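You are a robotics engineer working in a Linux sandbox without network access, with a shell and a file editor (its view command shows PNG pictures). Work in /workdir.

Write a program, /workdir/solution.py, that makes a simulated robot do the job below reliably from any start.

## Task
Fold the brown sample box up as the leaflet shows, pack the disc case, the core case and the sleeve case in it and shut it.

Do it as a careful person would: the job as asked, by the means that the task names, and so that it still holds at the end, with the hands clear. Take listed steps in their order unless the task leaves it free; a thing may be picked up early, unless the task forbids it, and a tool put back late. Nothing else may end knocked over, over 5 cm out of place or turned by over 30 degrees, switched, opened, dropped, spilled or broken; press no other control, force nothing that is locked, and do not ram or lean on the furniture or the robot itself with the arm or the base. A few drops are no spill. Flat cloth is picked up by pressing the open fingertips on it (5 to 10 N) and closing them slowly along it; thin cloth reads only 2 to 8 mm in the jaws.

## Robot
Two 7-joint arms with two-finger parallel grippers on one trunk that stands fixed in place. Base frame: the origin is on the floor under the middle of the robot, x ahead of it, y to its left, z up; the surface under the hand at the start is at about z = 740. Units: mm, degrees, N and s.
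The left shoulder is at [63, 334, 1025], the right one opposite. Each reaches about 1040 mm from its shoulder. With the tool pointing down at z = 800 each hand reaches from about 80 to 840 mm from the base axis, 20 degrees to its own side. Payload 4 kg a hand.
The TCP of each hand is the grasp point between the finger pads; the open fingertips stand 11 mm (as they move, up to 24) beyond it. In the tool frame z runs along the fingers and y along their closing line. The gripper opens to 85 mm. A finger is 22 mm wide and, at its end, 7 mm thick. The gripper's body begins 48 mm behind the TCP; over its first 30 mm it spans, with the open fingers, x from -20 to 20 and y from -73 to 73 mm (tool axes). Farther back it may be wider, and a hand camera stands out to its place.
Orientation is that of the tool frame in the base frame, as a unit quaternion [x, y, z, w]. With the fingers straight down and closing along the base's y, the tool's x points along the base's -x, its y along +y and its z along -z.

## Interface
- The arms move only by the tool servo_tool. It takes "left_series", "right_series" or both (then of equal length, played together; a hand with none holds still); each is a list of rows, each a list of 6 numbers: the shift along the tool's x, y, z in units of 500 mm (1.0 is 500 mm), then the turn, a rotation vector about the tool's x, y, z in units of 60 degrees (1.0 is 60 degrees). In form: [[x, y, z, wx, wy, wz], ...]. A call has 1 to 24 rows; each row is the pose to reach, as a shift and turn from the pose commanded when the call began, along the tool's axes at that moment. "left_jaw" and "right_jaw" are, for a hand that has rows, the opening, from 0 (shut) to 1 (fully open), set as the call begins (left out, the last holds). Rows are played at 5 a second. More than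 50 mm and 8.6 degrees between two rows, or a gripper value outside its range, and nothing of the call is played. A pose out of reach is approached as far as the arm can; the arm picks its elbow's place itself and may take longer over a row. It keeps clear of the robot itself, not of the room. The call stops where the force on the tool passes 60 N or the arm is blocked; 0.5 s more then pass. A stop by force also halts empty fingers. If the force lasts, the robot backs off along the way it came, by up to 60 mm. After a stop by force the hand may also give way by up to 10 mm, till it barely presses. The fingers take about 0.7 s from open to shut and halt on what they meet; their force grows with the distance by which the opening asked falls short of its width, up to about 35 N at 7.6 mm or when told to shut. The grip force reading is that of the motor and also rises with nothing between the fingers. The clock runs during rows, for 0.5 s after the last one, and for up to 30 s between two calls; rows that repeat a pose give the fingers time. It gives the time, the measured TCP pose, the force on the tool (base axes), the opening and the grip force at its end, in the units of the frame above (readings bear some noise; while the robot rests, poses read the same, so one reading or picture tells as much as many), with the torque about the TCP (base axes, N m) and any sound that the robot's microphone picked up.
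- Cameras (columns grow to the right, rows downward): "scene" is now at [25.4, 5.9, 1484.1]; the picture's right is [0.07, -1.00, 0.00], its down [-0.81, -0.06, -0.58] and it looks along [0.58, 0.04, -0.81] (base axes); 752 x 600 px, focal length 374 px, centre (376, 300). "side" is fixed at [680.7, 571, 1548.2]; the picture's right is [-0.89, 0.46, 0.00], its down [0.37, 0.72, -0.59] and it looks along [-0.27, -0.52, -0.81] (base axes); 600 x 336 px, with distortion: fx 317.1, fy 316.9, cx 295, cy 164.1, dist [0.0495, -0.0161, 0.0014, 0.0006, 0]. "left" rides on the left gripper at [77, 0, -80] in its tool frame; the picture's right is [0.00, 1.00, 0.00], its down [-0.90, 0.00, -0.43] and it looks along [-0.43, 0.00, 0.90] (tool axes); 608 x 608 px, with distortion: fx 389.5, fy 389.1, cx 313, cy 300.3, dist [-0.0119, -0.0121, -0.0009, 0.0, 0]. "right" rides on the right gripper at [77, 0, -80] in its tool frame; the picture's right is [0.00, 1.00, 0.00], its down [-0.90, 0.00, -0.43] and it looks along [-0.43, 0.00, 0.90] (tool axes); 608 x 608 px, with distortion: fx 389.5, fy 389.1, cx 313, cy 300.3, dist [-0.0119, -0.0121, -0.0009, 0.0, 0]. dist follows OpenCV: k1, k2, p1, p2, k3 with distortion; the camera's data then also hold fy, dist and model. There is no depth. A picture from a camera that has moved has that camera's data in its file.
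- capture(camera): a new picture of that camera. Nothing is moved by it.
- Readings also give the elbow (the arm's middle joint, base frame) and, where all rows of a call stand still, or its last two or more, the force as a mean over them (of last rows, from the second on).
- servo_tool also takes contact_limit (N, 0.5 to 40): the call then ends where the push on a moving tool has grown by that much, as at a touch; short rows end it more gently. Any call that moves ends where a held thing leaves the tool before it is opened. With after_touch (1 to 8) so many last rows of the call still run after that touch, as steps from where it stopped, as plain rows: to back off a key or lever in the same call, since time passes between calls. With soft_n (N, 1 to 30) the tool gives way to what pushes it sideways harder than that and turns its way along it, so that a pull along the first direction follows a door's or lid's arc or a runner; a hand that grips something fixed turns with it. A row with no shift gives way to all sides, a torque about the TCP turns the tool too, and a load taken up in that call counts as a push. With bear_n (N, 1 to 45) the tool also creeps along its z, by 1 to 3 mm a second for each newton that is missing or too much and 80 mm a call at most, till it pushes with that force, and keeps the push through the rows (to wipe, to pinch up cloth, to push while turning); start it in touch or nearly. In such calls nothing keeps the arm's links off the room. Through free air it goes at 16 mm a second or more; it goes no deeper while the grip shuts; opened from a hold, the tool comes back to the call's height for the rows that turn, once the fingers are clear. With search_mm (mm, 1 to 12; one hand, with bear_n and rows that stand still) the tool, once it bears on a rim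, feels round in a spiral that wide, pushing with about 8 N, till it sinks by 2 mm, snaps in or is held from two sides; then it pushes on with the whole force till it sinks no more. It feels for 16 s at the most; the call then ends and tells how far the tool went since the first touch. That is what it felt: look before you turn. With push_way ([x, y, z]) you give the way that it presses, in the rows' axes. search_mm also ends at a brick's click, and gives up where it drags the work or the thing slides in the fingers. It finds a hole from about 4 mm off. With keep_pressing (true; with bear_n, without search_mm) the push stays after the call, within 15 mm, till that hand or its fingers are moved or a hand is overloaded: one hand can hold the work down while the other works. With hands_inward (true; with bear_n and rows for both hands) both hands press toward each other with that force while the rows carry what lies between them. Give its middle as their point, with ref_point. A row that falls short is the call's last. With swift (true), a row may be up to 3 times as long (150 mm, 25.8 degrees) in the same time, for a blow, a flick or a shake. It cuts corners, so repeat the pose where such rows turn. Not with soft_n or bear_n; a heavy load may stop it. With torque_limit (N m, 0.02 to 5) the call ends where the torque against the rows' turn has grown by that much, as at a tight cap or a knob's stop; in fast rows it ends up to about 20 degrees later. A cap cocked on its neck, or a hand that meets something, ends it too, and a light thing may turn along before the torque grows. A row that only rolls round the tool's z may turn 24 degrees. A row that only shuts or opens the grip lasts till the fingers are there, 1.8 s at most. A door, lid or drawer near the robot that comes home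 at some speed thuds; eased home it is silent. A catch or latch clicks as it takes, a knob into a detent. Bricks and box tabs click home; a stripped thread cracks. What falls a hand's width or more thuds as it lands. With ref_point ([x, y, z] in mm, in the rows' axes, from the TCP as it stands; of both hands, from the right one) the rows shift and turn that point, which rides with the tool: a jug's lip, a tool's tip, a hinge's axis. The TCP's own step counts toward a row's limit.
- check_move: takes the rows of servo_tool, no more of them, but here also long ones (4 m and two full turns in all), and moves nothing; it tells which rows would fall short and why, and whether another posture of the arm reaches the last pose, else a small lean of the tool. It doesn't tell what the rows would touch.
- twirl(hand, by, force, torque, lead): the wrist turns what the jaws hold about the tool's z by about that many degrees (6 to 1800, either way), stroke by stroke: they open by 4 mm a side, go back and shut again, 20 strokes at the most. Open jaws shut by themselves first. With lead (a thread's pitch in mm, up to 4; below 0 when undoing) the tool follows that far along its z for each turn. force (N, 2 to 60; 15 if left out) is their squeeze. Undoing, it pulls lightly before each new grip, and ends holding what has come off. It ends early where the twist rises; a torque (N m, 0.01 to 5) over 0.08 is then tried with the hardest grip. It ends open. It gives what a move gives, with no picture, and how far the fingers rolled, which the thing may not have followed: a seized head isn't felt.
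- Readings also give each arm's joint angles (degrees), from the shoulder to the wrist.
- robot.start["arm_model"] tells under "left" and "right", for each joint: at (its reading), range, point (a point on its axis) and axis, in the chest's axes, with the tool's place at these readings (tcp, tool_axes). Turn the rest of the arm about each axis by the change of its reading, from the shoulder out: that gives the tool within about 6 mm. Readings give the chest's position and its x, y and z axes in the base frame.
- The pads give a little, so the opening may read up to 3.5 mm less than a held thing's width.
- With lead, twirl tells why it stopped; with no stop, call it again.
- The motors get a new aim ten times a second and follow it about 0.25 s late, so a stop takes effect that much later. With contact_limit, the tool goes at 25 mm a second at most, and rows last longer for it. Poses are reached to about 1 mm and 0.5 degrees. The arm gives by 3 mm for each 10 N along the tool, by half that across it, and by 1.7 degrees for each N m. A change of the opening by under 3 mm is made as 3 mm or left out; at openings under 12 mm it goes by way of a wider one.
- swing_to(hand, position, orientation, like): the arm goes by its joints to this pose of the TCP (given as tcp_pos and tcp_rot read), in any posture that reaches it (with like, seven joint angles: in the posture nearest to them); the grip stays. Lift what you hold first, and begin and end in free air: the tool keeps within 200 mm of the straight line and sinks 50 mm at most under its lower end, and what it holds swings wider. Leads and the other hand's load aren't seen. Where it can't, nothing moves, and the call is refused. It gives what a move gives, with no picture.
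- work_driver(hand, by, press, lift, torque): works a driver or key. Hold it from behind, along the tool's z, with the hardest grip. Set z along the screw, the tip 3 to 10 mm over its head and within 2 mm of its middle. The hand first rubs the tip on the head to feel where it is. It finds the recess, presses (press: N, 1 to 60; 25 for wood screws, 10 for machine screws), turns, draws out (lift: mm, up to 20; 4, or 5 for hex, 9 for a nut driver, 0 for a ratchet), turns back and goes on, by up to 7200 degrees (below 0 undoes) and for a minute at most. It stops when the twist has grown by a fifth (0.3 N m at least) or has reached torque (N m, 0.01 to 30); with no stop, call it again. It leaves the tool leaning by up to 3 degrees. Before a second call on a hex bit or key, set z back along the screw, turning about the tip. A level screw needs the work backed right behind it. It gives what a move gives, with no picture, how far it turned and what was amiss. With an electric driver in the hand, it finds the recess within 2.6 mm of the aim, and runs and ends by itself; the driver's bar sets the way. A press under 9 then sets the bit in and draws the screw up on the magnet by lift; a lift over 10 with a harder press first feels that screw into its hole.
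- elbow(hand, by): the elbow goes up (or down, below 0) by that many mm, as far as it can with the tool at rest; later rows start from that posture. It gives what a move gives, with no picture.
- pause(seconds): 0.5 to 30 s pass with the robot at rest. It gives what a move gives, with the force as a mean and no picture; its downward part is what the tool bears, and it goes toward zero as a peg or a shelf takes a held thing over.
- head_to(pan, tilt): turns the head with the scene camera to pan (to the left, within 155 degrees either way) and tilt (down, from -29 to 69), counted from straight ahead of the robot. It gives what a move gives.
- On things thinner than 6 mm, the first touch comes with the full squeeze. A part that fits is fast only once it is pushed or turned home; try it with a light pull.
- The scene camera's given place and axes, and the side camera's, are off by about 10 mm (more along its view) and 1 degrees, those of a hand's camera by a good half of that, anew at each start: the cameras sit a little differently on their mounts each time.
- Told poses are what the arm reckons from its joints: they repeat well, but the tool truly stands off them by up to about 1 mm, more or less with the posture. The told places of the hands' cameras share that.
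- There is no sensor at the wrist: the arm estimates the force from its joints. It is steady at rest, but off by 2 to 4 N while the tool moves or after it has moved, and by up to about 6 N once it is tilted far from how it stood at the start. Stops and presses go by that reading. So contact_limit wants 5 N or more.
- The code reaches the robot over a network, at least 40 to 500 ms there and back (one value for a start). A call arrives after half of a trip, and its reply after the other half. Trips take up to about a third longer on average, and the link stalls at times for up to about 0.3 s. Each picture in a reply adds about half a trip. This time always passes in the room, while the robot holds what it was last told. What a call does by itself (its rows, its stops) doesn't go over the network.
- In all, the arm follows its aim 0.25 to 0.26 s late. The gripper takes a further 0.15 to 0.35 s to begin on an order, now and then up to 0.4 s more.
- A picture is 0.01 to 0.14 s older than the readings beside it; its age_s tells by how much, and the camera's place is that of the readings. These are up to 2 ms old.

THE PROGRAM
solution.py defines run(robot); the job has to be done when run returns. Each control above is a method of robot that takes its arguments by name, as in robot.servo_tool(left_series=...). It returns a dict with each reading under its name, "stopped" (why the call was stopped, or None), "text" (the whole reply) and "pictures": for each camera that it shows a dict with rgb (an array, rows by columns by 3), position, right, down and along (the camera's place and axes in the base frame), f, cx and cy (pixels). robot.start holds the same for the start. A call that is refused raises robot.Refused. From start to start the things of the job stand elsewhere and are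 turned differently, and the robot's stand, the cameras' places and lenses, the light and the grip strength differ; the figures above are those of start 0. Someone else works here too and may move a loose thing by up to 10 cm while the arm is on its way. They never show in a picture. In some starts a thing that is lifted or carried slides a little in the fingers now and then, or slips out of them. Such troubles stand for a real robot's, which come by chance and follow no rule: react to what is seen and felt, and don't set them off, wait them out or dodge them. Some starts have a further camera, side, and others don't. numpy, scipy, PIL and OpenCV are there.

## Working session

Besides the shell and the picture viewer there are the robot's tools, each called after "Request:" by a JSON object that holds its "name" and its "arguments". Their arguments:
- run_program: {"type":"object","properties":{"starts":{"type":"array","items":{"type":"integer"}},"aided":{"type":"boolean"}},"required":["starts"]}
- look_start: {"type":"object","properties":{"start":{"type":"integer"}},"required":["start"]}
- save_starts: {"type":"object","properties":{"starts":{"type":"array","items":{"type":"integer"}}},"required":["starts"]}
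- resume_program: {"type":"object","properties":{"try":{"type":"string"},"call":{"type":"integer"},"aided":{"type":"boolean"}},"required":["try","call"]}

Start 0 reads:
time: 0.0
left_tcp_pos: [499.9, 377.4, 1031.8]
left_tcp_rot: [0.0, 1.0, 0.0, 0.0]
left_contact_force: [0.0, 0.0, 0.0]
left_torque: [0.0, 0.0, 0.0]
left_opening: 85.2
left_gripper_force: 0.2
left_joint angles: [35.7, 28.8, 66.7, 87.2, -26.6, 81.4, -147.6]
left_elbow: [234.0, 216.2, 1391.1]
right_tcp_pos: [537.5, -80.0, 995.1]
right_tcp_rot: [0.0, 1.0, 0.0, 0.001]
right_contact_force: [0.0, 0.0, 0.0]
right_torque: [0.0, 0.0, 0.0]
right_opening: 85.2
right_gripper_force: 0.1
right_joint angles: [11.1, 37.2, -31.7, 68.7, 19.0, 79.0, 138.9]
right_elbow: [307.8, -288.1, 1361.9]
chest position: [0.0, 0.0, 1024.8]
chest axes: [[1.0, 0.0, 0.0], [0.0, 1.0, 0.0], [0.0, 0.0, 1.0]]
head pan, tilt: [4.2, 54.3]
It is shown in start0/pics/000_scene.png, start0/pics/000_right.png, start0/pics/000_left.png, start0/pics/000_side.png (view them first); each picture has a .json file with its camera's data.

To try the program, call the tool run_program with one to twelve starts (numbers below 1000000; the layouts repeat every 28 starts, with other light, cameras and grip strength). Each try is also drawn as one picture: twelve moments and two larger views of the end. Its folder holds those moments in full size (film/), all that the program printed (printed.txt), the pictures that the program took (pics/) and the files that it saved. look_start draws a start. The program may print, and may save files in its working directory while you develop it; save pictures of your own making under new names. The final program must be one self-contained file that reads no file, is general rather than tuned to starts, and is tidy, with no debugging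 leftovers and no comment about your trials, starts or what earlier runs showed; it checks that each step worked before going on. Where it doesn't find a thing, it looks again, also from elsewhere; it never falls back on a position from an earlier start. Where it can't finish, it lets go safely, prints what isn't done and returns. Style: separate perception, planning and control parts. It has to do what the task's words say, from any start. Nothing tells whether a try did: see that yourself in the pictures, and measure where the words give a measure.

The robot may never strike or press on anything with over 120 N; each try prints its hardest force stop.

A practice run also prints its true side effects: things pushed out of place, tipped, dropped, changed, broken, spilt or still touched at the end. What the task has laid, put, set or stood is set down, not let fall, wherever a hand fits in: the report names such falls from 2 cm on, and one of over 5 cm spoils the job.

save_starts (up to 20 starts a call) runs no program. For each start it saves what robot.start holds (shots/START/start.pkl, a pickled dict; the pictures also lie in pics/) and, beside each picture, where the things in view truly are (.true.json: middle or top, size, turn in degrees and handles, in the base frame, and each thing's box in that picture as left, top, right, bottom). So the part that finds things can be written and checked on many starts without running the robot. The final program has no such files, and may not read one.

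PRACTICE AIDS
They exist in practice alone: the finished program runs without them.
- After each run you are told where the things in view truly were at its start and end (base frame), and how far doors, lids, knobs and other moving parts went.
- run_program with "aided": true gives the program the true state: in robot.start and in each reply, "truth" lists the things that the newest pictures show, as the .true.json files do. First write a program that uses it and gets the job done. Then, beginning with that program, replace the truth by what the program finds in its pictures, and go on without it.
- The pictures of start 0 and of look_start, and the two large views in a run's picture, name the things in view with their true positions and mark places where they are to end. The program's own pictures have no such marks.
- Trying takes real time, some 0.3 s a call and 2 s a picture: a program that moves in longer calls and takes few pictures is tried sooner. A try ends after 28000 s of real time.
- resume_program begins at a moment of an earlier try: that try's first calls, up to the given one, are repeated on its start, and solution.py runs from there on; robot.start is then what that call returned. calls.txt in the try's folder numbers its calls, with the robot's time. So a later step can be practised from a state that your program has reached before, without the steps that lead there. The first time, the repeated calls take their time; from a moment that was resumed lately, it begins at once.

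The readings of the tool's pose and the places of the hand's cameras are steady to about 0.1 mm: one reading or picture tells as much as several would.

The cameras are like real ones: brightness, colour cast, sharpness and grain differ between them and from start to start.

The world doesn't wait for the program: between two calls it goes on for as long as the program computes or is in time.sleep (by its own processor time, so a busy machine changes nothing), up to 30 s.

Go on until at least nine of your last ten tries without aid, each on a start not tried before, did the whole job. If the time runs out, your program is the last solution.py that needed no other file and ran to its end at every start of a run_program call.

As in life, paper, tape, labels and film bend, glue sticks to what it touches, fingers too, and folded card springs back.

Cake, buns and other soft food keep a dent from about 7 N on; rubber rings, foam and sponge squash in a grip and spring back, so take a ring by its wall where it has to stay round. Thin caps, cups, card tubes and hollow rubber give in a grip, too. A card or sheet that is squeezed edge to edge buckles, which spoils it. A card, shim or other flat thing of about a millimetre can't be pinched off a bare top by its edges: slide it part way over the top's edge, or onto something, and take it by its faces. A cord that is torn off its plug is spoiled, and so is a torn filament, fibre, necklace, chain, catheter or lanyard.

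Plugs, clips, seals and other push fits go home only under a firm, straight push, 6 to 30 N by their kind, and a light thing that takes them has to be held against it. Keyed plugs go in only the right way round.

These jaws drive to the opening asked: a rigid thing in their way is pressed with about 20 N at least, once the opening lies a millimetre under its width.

```bash
cd /workdir; ls -laR . | head -50; cat start0/pics/*.json | head -150; nproc; free -g; python3 -V
```

```text
.:
total 16
drwxr-xr-x  4 agent agent 4096 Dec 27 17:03 .
drwxr-xr-x 22 root  root  4096 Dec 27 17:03 ..
drwxr-xr-x  2 agent agent 4096 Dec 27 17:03 pics
drwxr-xr-x  3 agent agent 4096 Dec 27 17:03 start0

./pics:
total 8
drwxr-xr-x 2 agent agent 4096 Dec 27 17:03 .
drwxr-xr-x 4 agent agent 4096 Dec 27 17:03 ..

./start0:
total 12
drwxr-xr-x 3 agent agent 4096 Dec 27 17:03 .
drwxr-xr-x 4 agent agent 4096 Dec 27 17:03 ..
drwxr-xr-x 2 agent agent 4096 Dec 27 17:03 pics

./start0/pics:
total 1836
drwxr-xr-x 2 agent agent   4096 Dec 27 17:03 .
drwxr-xr-x 3 agent agent   4096 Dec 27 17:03 ..
-rw-r--r-- 1 agent agent    271 Jan  1  1970 000_left.json
-rw-r--r-- 1 agent agent 484554 Jan  1  1970 000_left.png
-rw-r--r-- 1 agent agent    267 Jan  1  1970 000_right.json
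-rw-r--r-- 1 agent agent 482587 Jan  1  1970 000_right.png
-rw-r--r-- 1 agent agent    192 Jan  1  1970 000_scene.json
-rw-r--r-- 1 agent agent 587069 Jan  1  1970 000_scene.png
-rw-r--r-- 1 agent agent    274 Jan  1  1970 000_side.json
-rw-r--r-- 1 agent agent 294466 Jan  1  1970 000_side.png
{"position": [422.4, 377.7, 1111.2], "right": [0.0002, 1.0, -0.0024], "down": [0.9025, 0.0009, 0.4308], "along": [0.4307, -0.0024, -0.9025], "f": 389.5, "cx": 313.0, "cy": 300.3, "fy": 389.1, "dist": [-0.0119, -0.0121, -0.0009, 0.0, 0], "model": "radial", "age_s": 0.027}{"position": [460.6, -79.5, 1075.4], "right": [0.0007, 1.0, -0.003], "down": [0.9019, 0.0007, 0.432], "along": [0.432, -0.003, -0.9019], "f": 389.5, "cx": 313.0, "cy": 300.3, "fy": 389.1, "dist": [-0.0119, -0.0121, -0.0009, 0.0, 0], "model": "radial", "age_s": 0.042}{"position": [25.4, 5.9, 1484.1], "right": [0.0731, -0.9973, 0.0], "down": [-0.8098, -0.0593, -0.5837], "along": [0.5821, 0.0427, -0.812], "f": 374.2, "cx": 376.0, "cy": 300.0, "age_s": 0.046}{"position": [680.7, 571.0, 1548.2], "right": [-0.8889, 0.4581, 0.0], "down": [0.3699, 0.7176, -0.5901], "along": [-0.2704, -0.5246, -0.8073], "f": 317.1, "cx": 295.0, "cy": 164.1, "fy": 316.9, "dist": [0.0495, -0.0161, 0.0014, 0.0006, 0], "model": "radial", "age_s": 0.034}2
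               total        used        free      shared  buff/cache   available
Mem:               3           0           3           0           0           3
Swap:              0           0           0
Python 3.13.15
```

View /workdir/start0/pics/000_scene.png

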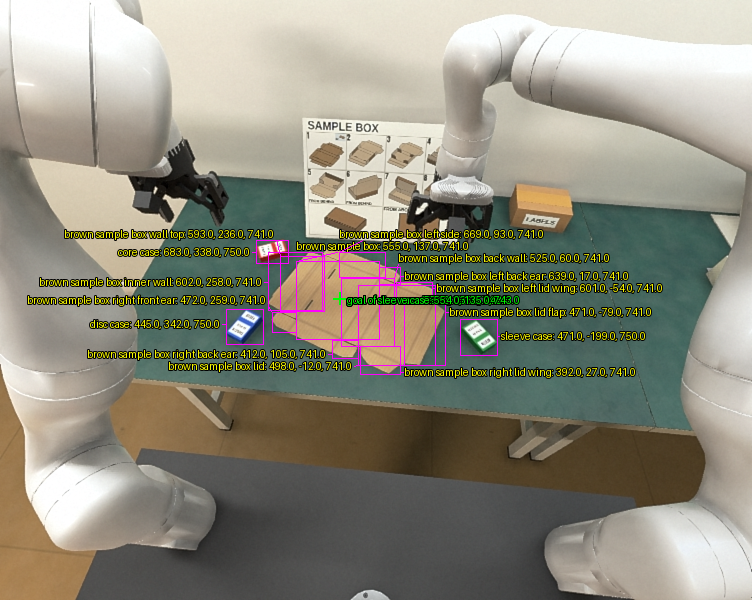

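View /workdir/start0/pics/000_right.png

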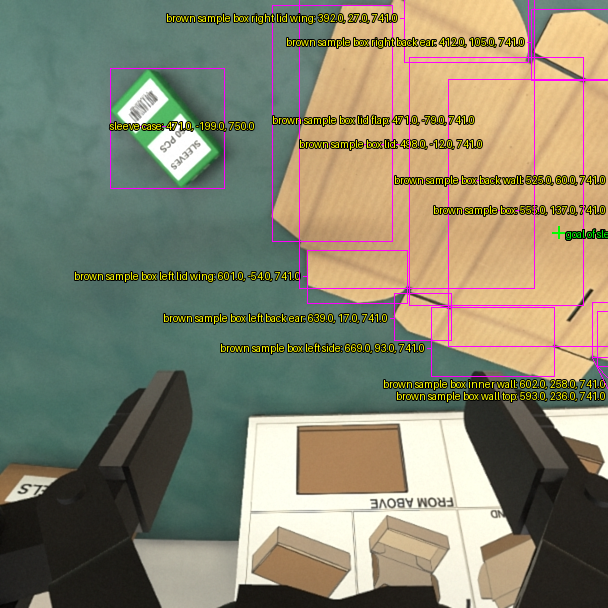

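View /workdir/start0/pics/000_left.png

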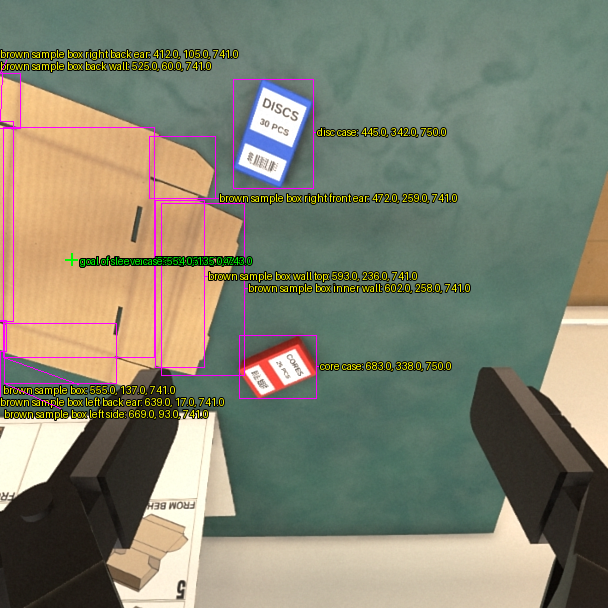

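View /workdir/start0/pics/000_side.png

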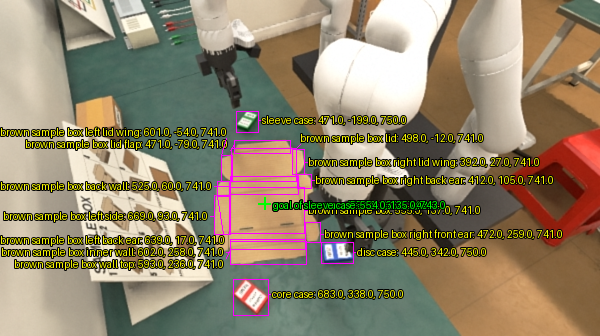

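Request:
{"name": "save_starts", "arguments": {"starts": [0,1,2,3,4,5,6,7,8,9,10,11,12,13,14,15,16,17,18,19]}}

```text
shots/0: start.pkl, pics/000_scene.true.json, pics/000_right.true.json, pics/000_left.true.json, pics/000_side.true.json
shots/1: start.pkl, pics/000_scene.true.json, pics/000_right.true.json, pics/000_left.true.json, pics/000_side.true.json
shots/2: start.pkl, pics/000_scene.true.json, pics/000_right.true.json, pics/000_left.true.json, pics/000_side.true.json
shots/3: start.pkl, pics/000_scene.true.json, pics/000_right.true.json, pics/000_left.true.json, pics/000_side.true.json
shots/4: start.pkl, pics/000_scene.true.json, pics/000_right.true.json, pics/000_left.true.json, pics/000_side.true.json
shots/5: start.pkl, pics/000_scene.true.json, pics/000_right.true.json, pics/000_left.true.json, pics/000_side.true.json
shots/6: start.pkl, pics/000_scene.true.json, pics/000_right.true.json, pics/000_left.true.json, pics/000_side.true.json
shots/7: start.pkl, pics/000_scene.true.json, pics/000_right.true.json, pics/000_left.true.json, pics/000_side.true.json
shots/8: start.pkl, pics/000_scene.true.json, pics/000_right.true.json, pics/000_left.true.json, pics/000_side.true.json
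shots/9: start.pkl, pics/000_scene.true.json, pics/000_right.true.json, pics/000_left.true.json, pics/000_side.true.json
shots/10: start.pkl, pics/000_scene.true.json, pics/000_right.true.json, pics/000_left.true.json, pics/000_side.true.json
shots/11: start.pkl, pics/000_scene.true.json, pics/000_right.true.json, pics/000_left.true.json, pics/000_side.true.json
shots/12: start.pkl, pics/000_scene.true.json, pics/000_right.true.json, pics/000_left.true.json, pics/000_side.true.json
shots/13: start.pkl, pics/000_scene.true.json, pics/000_right.true.json, pics/000_left.true.json, pics/000_side.true.json
shots/14: start.pkl, pics/000_scene.true.json, pics/000_right.true.json, pics/000_left.true.json, pics/000_side.true.json
shots/15: start.pkl, pics/000_scene.true.json, pics/000_right.true.json, pics/000_left.true.json, pics/000_side.true.json
shots/16: start.pkl, pics/000_scene.true.json, pics/000_right.true.json, pics/000_left.true.json, pics/000_side.true.json
shots/17: start.pkl, pics/000_scene.true.json, pics/000_right.true.json, pics/000_left.true.json, pics/000_side.true.json
shots/18: start.pkl, pics/000_scene.true.json, pics/000_right.true.json, pics/000_left.true.json, pics/000_side.true.json
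shots/19: start.pkl, pics/000_scene.true.json, pics/000_right.true.json, pics/000_left.true.json, pics/000_side.true.json
```

```bash
cd /workdir; ls -R . | head -60; pip list 2>/dev/null
```

```text
.:
pics
shots
start0

./pics:

./shots:
0
1
10
11
12
13
14
15
16
17
18
19
2
3
4
5
6
7
8
9

./shots/0:
pics
start.pkl

./shots/0/pics:
000_left.json
000_left.png
000_left.true.json
000_right.json
000_right.png
000_right.true.json
000_scene.json
000_scene.png
000_scene.true.json
000_side.json
000_side.png
000_side.true.json

./shots/1:
pics
start.pkl

./shots/1/pics:
000_left.json
000_left.png
000_left.true.json
000_right.json
000_right.png
000_right.true.json
000_scene.json
000_scene.png
```

Request:
{"name": "save_starts", "arguments": {"starts": [20,21,22,23,24,25,26,27]}}

```text
shots/20: start.pkl, pics/000_scene.true.json, pics/000_right.true.json, pics/000_left.true.json, pics/000_side.true.json
shots/21: start.pkl, pics/000_scene.true.json, pics/000_right.true.json, pics/000_left.true.json, pics/000_side.true.json
shots/22: start.pkl, pics/000_scene.true.json, pics/000_right.true.json, pics/000_left.true.json, pics/000_side.true.json
shots/23: start.pkl, pics/000_scene.true.json, pics/000_right.true.json, pics/000_left.true.json, pics/000_side.true.json
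shots/24: start.pkl, pics/000_scene.true.json, pics/000_right.true.json, pics/000_left.true.json, pics/000_side.true.json
shots/25: start.pkl, pics/000_scene.true.json, pics/000_right.true.json, pics/000_left.true.json, pics/000_side.true.json
shots/26: start.pkl, pics/000_scene.true.json, pics/000_right.true.json, pics/000_left.true.json, pics/000_side.true.json
shots/27: start.pkl, pics/000_scene.true.json, pics/000_right.true.json, pics/000_left.true.json, pics/000_side.true.json
```

```bash
cd /workdir; cat shots/0/pics/000_scene.true.json; echo; python3 -c "
import pickle
d=pickle.load(open('shots/0/start.pkl','rb'))
for k,v in d.items():
    if k=='pictures':
        for c,p in v.items(): print(c,{a:(b if a!='rgb' else b.shape) for a,b in p.items()})
    else: print(k,repr(v))
import numpy,scipy,cv2,PIL
print(numpy.__version__,scipy.__version__,cv2.__version__,PIL.__version__)
"; python3 -c "import matplotlib" ; python3 -c "import mujoco"
```

```text
{"time_s": 0.0, "things": [{"name": "brown sample box", "centre": [555.0, 137.0, 741.0], "size": [203.0, 123.0, 3.0], "yaw": 159.0, "tilt": 0, "foot_top_z": [740.0, 743.0], "box": [296, 261, 379, 339]}, {"name": "disc case", "centre": [445.0, 342.0, 750.0], "size": [44.0, 74.0, 20.0], "yaw": 67.0, "tilt": 0, "foot_top_z": [740.0, 760.0], "box": [226, 309, 263, 344]}, {"name": "brown sample box inside", "top": [554.0, 135.0, 743.0], "size": [176.0, 86.0], "yaw": 159.0}, {"name": "core case", "centre": [683.0, 338.0, 750.0], "size": [44.0, 74.0, 20.0], "yaw": 27.0, "tilt": 0, "foot_top_z": [740.0, 760.0], "box": [256, 240, 288, 263]}, {"name": "sleeve case", "centre": [471.0, -199.0, 750.0], "size": [44.0, 74.0, 20.0], "yaw": -52.0, "tilt": 0, "foot_top_z": [740.0, 760.0], "box": [460, 319, 497, 355]}, {"name": "brown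 sample box lid flap", "centre": [471.0, -79.0, 741.0], "handles": [[468.0, -87.0, 741.0]], "moves": "turns", "axis": [-0.93, 0.36, 0.0], "pivot": [477.0, -64.0, 741.0], "now": 0.0, "shut_open": [90.0, 0.0], "box": [404, 303, 445, 365]}, {"name": "brown sample box left lid wing", "centre": [601.0, -54.0, 741.0], "handles": [[607.0, -66.0, 741.0]], "moves": "turns", "axis": [-0.36, -0.93, 0.0], "pivot": [588.0, -47.0, 741.0], "now": 0.0, "shut_open": [90.0, 0.0], "box": [396, 282, 432, 300]}, {"name": "brown sample box lid", "centre": [498.0, -12.0, 741.0], "moves": "turns", "axis": [-0.93, 0.36, 0.0], "pivot": [518.0, 41.0, 741.0], "now": -0.0, "shut_open": [90.0, 0.0], "box": [358, 285, 435, 365]}, {"name": "brown sample box left back ear", "centre": [639.0, 17.0, 741.0], "handles": [[625.0, 4.0, 741.0]], "moves": "turns", "axis": [-0.93, 0.36, 0.0], "pivot": [649.0, 38.0, 741.0], "now": 0.0, "shut_open": [90.0, 0.0], "box": [379, 267, 400, 284]}, {"name": "brown sample box back wall", "centre": [525.0, 60.0, 741.0], "moves": "turns", "axis": [-0.93, 0.36, 0.0], "pivot": [533.0, 80.0, 741.0], "now": -0.0, "shut_open": [90.0, 0.0], "box": [341, 278, 394, 346]}, {"name": "brown sample box right lid wing", "centre": [392.0, 27.0, 741.0], "handles": [[380.0, 22.0, 741.0]], "moves": "turns", "axis": [0.36, 0.93, 0.0], "pivot": [407.0, 23.0, 741.0], "now": 0.0, "shut_open": [90.0, 0.0], "box": [360, 346, 400, 374]}, {"name": "brown sample box right front ear", "centre": [472.0, 259.0, 741.0], "handles": [[483.0, 276.0, 741.0]], "moves": "turns", "axis": [0.93, -0.36, 0.0], "pivot": [462.0, 236.0, 741.0], "now": -0.0, "shut_open": [90.0, 0.0], "box": [272, 312, 296, 332]}, {"name": "brown sample box inner wall", "centre": [602.0, 258.0, 741.0], "handles": [[606.0, 269.0, 741.0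]], "moves": "turns", "axis": [0.93, -0.36, 0.0], "pivot": [595.0, 239.0, 741.0], "now": 0.0, "shut_open": [90.0, 0.0], "box": [268, 252, 322, 310]}, {"name": "brown sample box left side", "centre": [669.0, 93.0, 741.0], "moves": "turns", "axis": [-0.36, -0.93, 0.0], "pivot": [650.0, 100.0, 741.0], "now": 0.0, "shut_open": [90.0, 0.0], "box": [339, 252, 385, 277]}, {"name": "brown sample box wall top", "centre": [593.0, 236.0, 741.0], "moves": "turns", "axis": [0.93, -0.36, 0.0], "pivot": [592.0, 233.0, 741.0], "now": -0.0, "shut_open": [90.0, 0.0], "box": [280, 256, 324, 311]}, {"name": "brown sample box right back ear", "centre": [412.0, 105.0, 741.0], "handles": [[410.0, 87.0, 741.0]], "moves": "turns", "axis": [-0.93, 0.36, 0.0], "pivot": [420.0, 127.0, 741.0], "now": 0.0, "shut_open": [90.0, 0.0], "box": [332, 340, 358, 358]}]}
stopped None
text 'time: 0.0\nleft_tcp_pos: [499.9, 377.4, 1031.8]\nleft_tcp_rot: [0.0, 1.0, 0.0, 0.0]\nleft_contact_force: [0.0, 0.0, 0.0]\nleft_torque: [0.0, 0.0, 0.0]\nleft_opening: 85.2\nleft_gripper_force: 0.2\nleft_joint angles: [35.7, 28.8, 66.7, 87.2, -26.6, 81.4, -147.6]\nleft_elbow: [234.0, 216.2, 1391.1]\nright_tcp_pos: [537.5, -80.0, 995.1]\nright_tcp_rot: [0.0, 1.0, 0.0, 0.001]\nright_contact_force: [0.0, 0.0, 0.0]\nright_torque: [0.0, 0.0, 0.0]\nright_opening: 85.2\nright_gripper_force: 0.1\nright_joint angles: [11.1, 37.2, -31.7, 68.7, 19.0, 79.0, 138.9]\nright_elbow: [307.8, -288.1, 1361.9]\nchest position: [0.0, 0.0, 1024.8]\nchest axes: [[1.0, 0.0, 0.0], [0.0, 1.0, 0.0], [0.0, 0.0, 1.0]]\nhead pan, tilt: [4.2, 54.3]'
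time 0.0
left_tcp_pos [499.9, 377.4, 1031.8]
left_tcp_rot [0.0, 1.0, 0.0, 0.0]
left_contact_force [0.0, 0.0, 0.0]
left_torque [0.0, 0.0, 0.0]
left_opening 85.2
left_gripper_force 0.2
left_joint angles [35.7, 28.8, 66.7, 87.2, -26.6, 81.4, -147.6]
left_elbow [234.0, 216.2, 1391.1]
right_tcp_pos [537.5, -80.0, 995.1]
right_tcp_rot [0.0, 1.0, 0.0, 0.001]
right_contact_force [0.0, 0.0, 0.0]
right_torque [0.0, 0.0, 0.0]
right_opening 85.2
right_gripper_force 0.1
right_joint angles [11.1, 37.2, -31.7, 68.7, 19.0, 79.0, 138.9]
right_elbow [307.8, -288.1, 1361.9]
chest position [0.0, 0.0, 1024.8]
chest axes [[1.0, 0.0, 0.0], [0.0, 1.0, 0.0], [0.0, 0.0, 1.0]]
head pan, tilt [4.2, 54.3]
scene {'position': array([  25.4,    5.9, 1484.1]), 'right': array([ 0.0731, -0.9973,  0.    ]), 'down': array([-0.8098, -0.0593, -0.5837]), 'along': array([ 0.5821,  0.0427, -0.812 ]), 'f': 374.2, 'cx': 376.0, 'cy': 300.0, 'age_s': 0.046, 'rgb': (600, 752, 3)}
right {'position': array([ 460.6,  -79.5, 1075.4]), 'right': array([ 7.e-04,  1.e+00, -3.e-03]), 'down': array([9.019e-01, 7.000e-04, 4.320e-01]), 'along': array([ 0.432 , -0.003 , -0.9019]), 'f': 389.5, 'cx': 313.0, 'cy': 300.3, 'fy': 389.1, 'dist': array([-0.0119, -0.0121, -0.0009,  0.    ,  0.    ]), 'model': 'radial', 'age_s': 0.042, 'rgb': (608, 608, 3)}
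left {'position': array([ 422.4,  377.7, 1111.2]), 'right': array([ 2.0e-04,  1.0e+00, -2.4e-03]), 'down': array([9.025e-01, 9.000e-04, 4.308e-01]), 'along': array([ 0.4307, -0.0024, -0.9025]), 'f': 389.5, 'cx': 313.0, 'cy': 300.3, 'fy': 389.1, 'dist': array([-0.0119, -0.0121, -0.0009,  0.    ,  0.    ]), 'model': 'radial', 'age_s': 0.027, 'rgb': (608, 608, 3)}
side {'position': array([ 680.7,  571. , 1548.2]), 'right': array([-0.8889,  0.4581,  0.    ]), 'down': array([ 0.3699,  0.7176, -0.5901]), 'along': array([-0.2704, -0.5246, -0.8073]), 'f': 317.1, 'cx': 295.0, 'cy': 164.1, 'fy': 316.9, 'dist': array([ 0.0495, -0.0161,  0.0014,  0.0006,  0.    ]), 'model': 'radial', 'age_s': 0.034, 'rgb': (336, 600, 3)}
arm_model {'left': {'at': [35.7, 28.83, 66.69, 87.22, -26.6, 81.43, -147.61], 'range': [[-175.0, 175.0], [-126.0, 126.0], [-175.0, 175.0], [2.0, 145.0], [-175.0, 175.0], [-117.0, 117.0], [-175.0, 175.0]], 'point': [[60.0, 330.0, -128.4], [63.1, 334.4, 0.0], [149.2, 280.3, 184.3], [234.3, 216.1, 365.8], [411.1, 321.4, 332.1], [499.7, 377.3, 316.4], [499.9, 377.2, 149.0]], 'axis': [[0.0, 0.0, -1.0], [0.5836, 0.8121, 0.0], [0.3915, -0.2814, 0.8761], [-0.4225, 0.7908, 0.4428], [0.8354, 0.5293, -0.1481], [-0.5352, 0.8447, 0.0], [0.0008, 0.0005, -1.0]], 'slides': [False, False, False, False, False, False, False], 'tcp': [500.0, 377.3, 6.9], 'tool_axes': [[-1.0, 0.0006, -0.0008], [0.0006, 1.0, 0.0005], [0.0008, 0.0005, -1.0]]}, 'right': {'at': [11.13, 37.15, -31.72, 68.75, 18.97, 78.98, 138.86], 'range': [[-175.0, 175.0], [-126.0, 126.0], [-175.0, 175.0], [2.0, 145.0], [-175.0, 175.0], [-117.0, 117.0], [-175.0, 175.0]], 'point': [[60.0, -330.0, -128.4], [61.0, -335.3, 0.0], [186.9, -317.0, 167.7], [307.9, -287.7, 337.4], [458.5, -148.4, 299.8], [536.8, -80.0, 279.7], [537.1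, -79.9, 112.3]], 'axis': [[0.0, 0.0, 1.0], [-0.1931, 0.9812, 0.0], [-0.5926, -0.1166, -0.797], [-0.5754, 0.7538, 0.3175], [-0.7402, -0.645, 0.1899], [-0.6572, 0.7537, -0.0017], [-0.0021, 0.0004, 1.0]], 'slides': [False, False, False, False, False, False, False], 'tcp': [537.4, -80.0, -29.8], 'tool_axes': [[-1.0, 0.0009, -0.0021], [0.0009, 1.0, -0.0004], [0.0021, -0.0004, -1.0]]}}
2.3.5 1.16.1 4.12.0 12.3.0Traceback (most recent call last):
  File "<string>", line 1, in <module>
    import matplotlib
ModuleNotFoundError: No module named 'matplotlib'
```

View /workdir/shots/0/pics/000_scene.png

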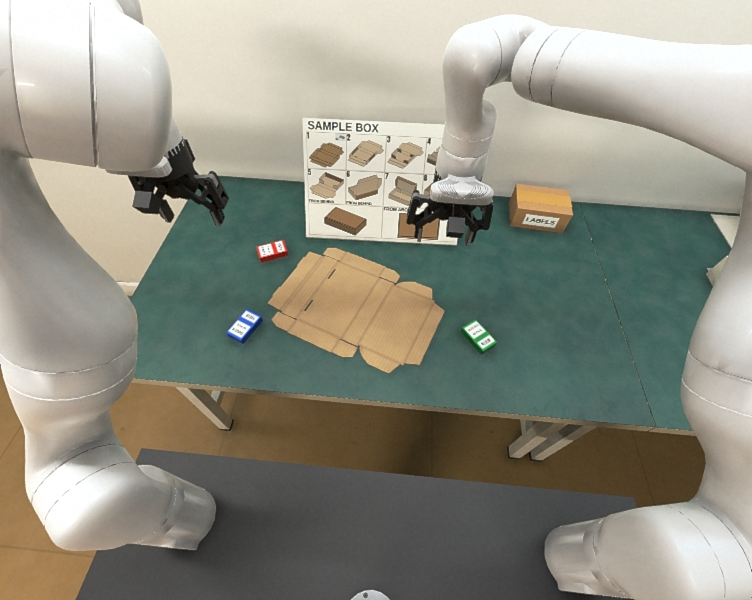

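```bash
cd /workdir; cat > /tmp/ls.py <<'E'
import json,glob,pickle
for s in range(28):
    th={}
    for f in glob.glob(f'shots/{s}/pics/*.true.json'):
        for t in json.load(open(f))['things']: th[t['name']]=t
    d=pickle.load(open(f'shots/{s}/start.pkl','rb'))
    b=th['brown sample box']
    print(s,b['centre'],b['size'],b['yaw'],th['brown sample box inside']['size'],[ (th[n]['centre'][:2],th[n]['yaw']) if n in th else None for n in ['disc case','core case','sleeve case']],list(d['pictures']),d['left_tcp_pos'],d['right_tcp_pos'],d['chest position'])
    if s==0: print(list(th))
    print('   ',[th[n]['size'] for n in ['disc case','core case','sleeve case'] if n in th], [n for n in th if 'brown' not in n and 'case' not in n])
E
python3 /tmp/ls.py
python3 -c "
from PIL import Image
for k in range(2):
    W=Image.new('RGB',(4*480,4*330))
    for i in range(14):
        s=k*14+i
        im=Image.open(f'shots/{s}/pics/000_scene.png').crop((136,90,616,420))
        W.paste(im,((i%4)*480,(i//4)*330))
    W.save(f'/tmp/m{k}.png')
"
```

```text
0 [555.0, 137.0, 741.0] [203.0, 123.0, 3.0] 159.0 [176.0, 86.0] [([445.0, 342.0], 67.0), ([683.0, 338.0], 27.0), ([471.0, -199.0], -52.0)] ['scene', 'right', 'left', 'side'] [499.9, 377.4, 1031.8] [537.5, -80.0, 995.1] [0.0, 0.0, 1024.8]
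['brown sample box', 'disc case', 'brown sample box inside', 'core case', 'sleeve case', 'brown sample box lid flap', 'brown sample box left lid wing', 'brown sample box lid', 'brown sample box left back ear', 'brown sample box back wall', 'brown sample box right lid wing', 'brown sample box right front ear', 'brown sample box inner wall', 'brown sample box left side', 'brown sample box wall top', 'brown sample box right back ear']
    [[44.0, 74.0, 20.0], [44.0, 74.0, 20.0], [44.0, 74.0, 20.0]] []
1 [428.0, -18.0, 741.0] [203.0, 123.0, 3.0] -81.0 [176.0, 86.0] [([665.0, 195.0], 33.0), ([500.0, 371.0], 167.0), ([469.0, -322.0], 177.0)] ['scene', 'right', 'left', 'side'] [419.2, 190.3, 1074.5] [515.8, -171.5, 1001.3] [-0.1, 0.0, 1024.5]
    [[44.0, 74.0, 20.0], [44.0, 74.0, 20.0], [44.0, 74.0, 20.0]] []
2 [457.0, -13.0, 741.0] [203.0, 123.0, 3.0] -60.0 [176.0, 86.0] [([325.0, 316.0], -46.0), ([490.0, 244.0], 148.0), ([486.0, -241.0], -131.0)] ['scene', 'right', 'left', 'side'] [483.3, 248.2, 1020.4] [433.8, -153.9, 1061.3] [-0.2, -0.1, 1024.8]
    [[44.0, 74.0, 20.0], [44.0, 74.0, 20.0], [44.0, 74.0, 20.0]] []
3 [622.0, 48.0, 741.0] [203.0, 123.0, 3.0] 88.0 [176.0, 86.0] [([379.0, 374.0], 71.0), ([607.0, 267.0], 144.0), ([391.0, -277.0], 142.0)] ['scene', 'right', 'left', 'side'] [455.7, 296.2, 1046.9] [526.0, -132.5, 991.8] [0.1, 0.0, 1024.8]
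    [[44.0, 74.0, 20.0], [44.0, 74.0, 20.0], [44.0, 74.0, 20.0]] []
4 [445.0, -46.0, 741.0] [203.0, 123.0, 3.0] 19.0 [176.0, 86.0] [([323.0, 283.0], -57.0), ([548.0, 286.0], 43.0), ([500.0, -374.0], -140.0)] ['scene', 'right', 'left', 'side'] [495.1, 223.0, 1016.6] [491.4, -231.0, 996.3] [-0.0, -0.2, 1024.9]
    [[44.0, 74.0, 20.0], [44.0, 74.0, 20.0], [44.0, 74.0, 20.0]] []
5 [525.0, -67.0, 741.0] [203.0, 123.0, 3.0] 108.0 [176.0, 86.0] [([463.0, 170.0], -53.0), ([558.0, 272.0], -78.0), ([490.0, -305.0], -168.0)] ['scene', 'right', 'left', 'side'] [490.5, 232.4, 985.6] [506.0, -197.5, 996.9] [0.2, -0.1, 1024.6]
    [[44.0, 74.0, 20.0], [44.0, 74.0, 20.0], [44.0, 74.0, 20.0]] []
6 [348.0, 76.0, 741.0] [203.0, 123.0, 3.0] -14.0 [176.0, 86.0] [([456.0, 408.0], 172.0), ([285.0, 386.0], -11.0), ([279.0, -160.0], -61.0)] ['scene', 'right', 'left', 'side'] [504.7, 539.2, 1047.8] [374.8, 30.2, 1076.4] [0.0, 0.1, 1024.7]
    [[44.0, 74.0, 20.0], [44.0, 74.0, 20.0], [44.0, 74.0, 20.0]] []
7 [574.0, -38.0, 741.0] [203.0, 123.0, 3.0] -31.0 [176.0, 86.0] [([378.0, 293.0], -108.0), ([630.0, 333.0], -145.0), ([381.0, -139.0], 35.0)] ['scene', 'right', 'left', 'side'] [480.0, 254.5, 1064.8] [530.9, -112.9, 1026.7] [-0.1, -0.0, 1024.9]
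    [[44.0, 74.0, 20.0], [44.0, 74.0, 20.0], [44.0, 74.0, 20.0]] []
8 [439.0, -11.0, 741.0] [203.0, 123.0, 3.0] -112.0 [176.0, 86.0] [([414.0, 205.0], -142.0), ([747.0, 169.0], 98.0), ([467.0, -248.0], 66.0)] ['scene', 'right', 'left', 'side'] [474.4, 265.8, 1061.4] [505.7, -199.2, 978.0] [0.1, -0.2, 1024.9]
    [[44.0, 74.0, 20.0], [44.0, 74.0, 20.0], [44.0, 74.0, 20.0]] []
9 [380.0, 91.0, 741.0] [203.0, 123.0, 3.0] 16.0 [176.0, 86.0] [([594.0, 401.0], -85.0), ([586.0, 303.0], 92.0), ([295.0, -181.0], -115.0)] ['scene', 'right', 'left', 'side'] [447.3, 439.1, 1051.3] [451.8, -83.4, 1024.9] [0.0, -0.2, 1024.8]
    [[44.0, 74.0, 20.0], [44.0, 74.0, 20.0], [44.0, 74.0, 20.0]] ['leaflet']
10 [545.0, -13.0, 741.0] [203.0, 123.0, 3.0] 162.0 [176.0, 86.0] [([323.0, 278.0], -64.0), ([466.0, 282.0], -138.0), ([387.0, -336.0], -22.0)] ['scene', 'right', 'left', 'side'] [474.8, 264.2, 1034.0] [523.6, -142.9, 1004.5] [0.2, -0.1, 1025.0]
    [[44.0, 74.0, 20.0], [44.0, 74.0, 20.0], [44.0, 74.0, 20.0]] []
11 [391.0, -90.0, 741.0] [203.0, 123.0, 3.0] -66.0 [176.0, 86.0] [([337.0, 262.0], -118.0), ([449.0, 159.0], -56.0), ([539.0, -279.0], 180.0)] ['scene', 'right', 'left', 'side'] [507.4, 193.6, 1012.5] [491.7, -232.0, 1068.3] [-0.0, -0.1, 1024.7]
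    [[44.0, 74.0, 20.0], [44.0, 74.0, 20.0], [44.0, 74.0, 20.0]] ['leaflet']
12 [381.0, 12.0, 741.0] [203.0, 123.0, 3.0] -101.0 [176.0, 86.0] [([398.0, 224.0], 161.0), ([584.0, 184.0], -156.0), ([372.0, -225.0], 47.0)] ['scene', 'right', 'left', 'side'] [502.2, 207.8, 988.2] [446.4, -113.1, 1054.7] [-0.3, 0.0, 1025.0]
    [[44.0, 74.0, 20.0], [44.0, 74.0, 20.0], [44.0, 74.0, 20.0]] []
13 [612.0, -66.0, 741.0] [203.0, 123.0, 3.0] 31.0 [176.0, 86.0] [([378.0, 100.0], 156.0), ([435.0, 258.0], -59.0), ([423.0, -277.0], -140.0)] ['scene', 'right', 'left', 'side'] [497.6, 218.6, 1024.0] [472.3, -268.8, 1080.2] [0.2, -0.1, 1024.8]
    [[44.0, 74.0, 20.0], [44.0, 74.0, 20.0], [44.0, 74.0, 20.0]] []
14 [521.0, 19.0, 741.0] [203.0, 123.0, 3.0] 33.0 [176.0, 86.0] [([362.0, 279.0], -28.0), ([514.0, 343.0], -85.0), ([299.0, -123.0], 10.0)] ['scene', 'right', 'left', 'side'] [488.4, 378.6, 982.4] [522.7, -149.4, 977.4] [0.0, 0.2, 1024.9]
    [[44.0, 74.0, 20.0], [44.0, 74.0, 20.0], [44.0, 74.0, 20.0]] []
15 [538.0, -4.0, 741.0] [203.0, 123.0, 3.0] -156.0 [176.0, 86.0] [([418.0, 147.0], -95.0), ([381.0, 347.0], 26.0), ([400.0, -369.0], -9.0)] ['scene', 'right', 'left', 'side'] [494.6, 225.0, 991.6] [489.6, -235.9, 997.0] [-0.1, -0.1, 1024.9]
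    [[44.0, 74.0, 20.0], [44.0, 74.0, 20.0], [44.0, 74.0, 20.0]] []
16 [382.0, -20.0, 741.0] [203.0, 123.0, 3.0] 164.0 [176.0, 86.0] [([292.0, 299.0], 129.0), ([474.0, 217.0], 109.0), ([370.0, -326.0], -88.0)] ['scene', 'right', 'left', 'side'] [538.1, 321.7, 975.9] [511.2, -184.6, 985.0] [-0.1, -0.1, 1025.0]
    [[44.0, 74.0, 20.0], [44.0, 74.0, 20.0], [44.0, 74.0, 20.0]] ['leaflet']
17 [458.0, 59.0, 741.0] [203.0, 123.0, 3.0] 142.0 [176.0, 86.0] [([278.0, 184.0], 20.0), ([529.0, 339.0], -10.0), ([427.0, -299.0], -4.0)] ['scene', 'right', 'left', 'side'] [517.8, 353.6, 1077.9] [441.7, -127.2, 1053.2] [-0.1, 0.0, 1024.7]
    [[44.0, 74.0, 20.0], [44.0, 74.0, 20.0], [44.0, 74.0, 20.0]] []
18 [377.0, 119.0, 741.0] [203.0, 123.0, 3.0] -100.0 [176.0, 86.0] [([451.0, 303.0], 169.0), ([543.0, 305.0], 137.0), ([410.0, -250.0], 107.0)] ['scene', 'right', 'left', 'side'] [551.9, 423.4, 1018.1] [454.5, -72.8, 1046.5] [0.1, -0.0, 1024.8]
    [[44.0, 74.0, 20.0], [44.0, 74.0, 20.0], [44.0, 74.0, 20.0]] []
19 [463.0, -90.0, 741.0] [203.0, 123.0, 3.0] -111.0 [176.0, 86.0] [([394.0, 185.0], -101.0), ([556.0, 141.0], 26.0), ([396.0, -312.0], 61.0)] ['scene', 'right', 'left', 'side'] [443.5, 121.8, 1073.7] [485.9, -243.6, 989.5] [0.0, 0.1, 1024.7]
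    [[44.0, 74.0, 20.0], [44.0, 74.0, 20.0], [44.0, 74.0, 20.0]] []
20 [397.0, 122.0, 741.0] [203.0, 123.0, 3.0] -85.0 [176.0, 86.0] [([436.0, 339.0], -3.0), ([557.0, 346.0], -132.0), ([378.0, -147.0], -53.0)] ['scene', 'right', 'left', 'side'] [421.3, 391.1, 1082.1] [375.8, -21.5, 1045.4] [0.1, -0.0, 1024.7]
    [[44.0, 74.0, 20.0], [44.0, 74.0, 20.0], [44.0, 74.0, 20.0]] []
21 [445.0, 47.0, 741.0] [203.0, 123.0, 3.0] 173.0 [176.0, 86.0] [([332.0, 331.0], -46.0), ([461.0, 282.0], -136.0), ([422.0, -301.0], -139.0)] ['scene', 'right', 'left', 'side'] [524.9, 343.8, 985.5] [528.5, -125.8, 1010.4] [0.1, -0.1, 1024.6]
    [[44.0, 74.0, 20.0], [44.0, 74.0, 20.0], [44.0, 74.0, 20.0]] []
22 [367.0, -102.0, 741.0] [203.0, 123.0, 3.0] -80.0 [176.0, 86.0] [([674.0, 235.0], 5.0), ([404.0, 116.0], 39.0), ([442.0, -335.0], -64.0)] ['scene', 'right', 'left', 'side'] [520.4, 158.2, 985.0] [419.7, -187.1, 1070.4] [0.1, 0.0, 1024.9]
    [[44.0, 74.0, 20.0], [44.0, 74.0, 20.0], [44.0, 74.0, 20.0]] []
23 [562.0, 6.0, 741.0] [203.0, 123.0, 3.0] -171.0 [176.0, 86.0] [([420.0, 299.0], 159.0), ([299.0, 108.0], -168.0), ([397.0, -282.0], 70.0)] ['scene', 'right', 'left', 'side'] [498.9, 215.4, 997.9] [424.8, -176.2, 1065.2] [0.0, 0.0, 1024.8]
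    [[44.0, 74.0, 20.0], [44.0, 74.0, 20.0], [44.0, 74.0, 20.0]] []
24 [562.0, 11.0, 741.0] [203.0, 123.0, 3.0] 149.0 [176.0, 86.0] [([327.0, 206.0], 57.0), ([545.0, 278.0], -47.0), ([446.0, -281.0], 37.0)] ['scene', 'right', 'left', 'side'] [481.2, 253.2, 1054.5] [446.3, -111.3, 1045.4] [-0.0, 0.2, 1024.8]
    [[44.0, 74.0, 20.0], [44.0, 74.0, 20.0], [44.0, 74.0, 20.0]] []
25 [552.0, -38.0, 741.0] [203.0, 123.0, 3.0] 15.0 [176.0, 86.0] [([556.0, 297.0], -176.0), ([406.0, 299.0], -138.0), ([457.0, -368.0], 30.0)] ['scene', 'right', 'left', 'side'] [503.5, 204.4, 1032.9] [487.6, -240.6, 997.2] [0.0, 0.1, 1024.8]
    [[44.0, 74.0, 20.0], [44.0, 74.0, 20.0], [44.0, 74.0, 20.0]] []
26 [442.0, -42.0, 741.0] [203.0, 123.0, 3.0] -84.0 [176.0, 86.0] [([516.0, 255.0], -74.0), ([458.0, 419.0], 169.0), ([307.0, -285.0], -147.0)] ['scene', 'right', 'left', 'side'] [495.0, 224.2, 1025.0] [524.1, -143.1, 1011.0] [-0.0, -0.1, 1024.9]
    [[44.0, 74.0, 20.0], [44.0, 74.0, 20.0], [44.0, 74.0, 20.0]] []
27 [415.0, -117.0, 741.0] [203.0, 123.0, 3.0] -28.0 [176.0, 86.0] [([394.0, 170.0], -74.0), ([454.0, 275.0], 114.0), ([389.0, -377.0], -38.0)] ['scene', 'right', 'left', 'side'] [525.9, 137.4, 972.8] [536.7, -324.0, 986.0] [0.1, -0.1, 1024.7]
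    [[44.0, 74.0, 20.0], [44.0, 74.0, 20.0], [44.0, 74.0, 20.0]] []
```

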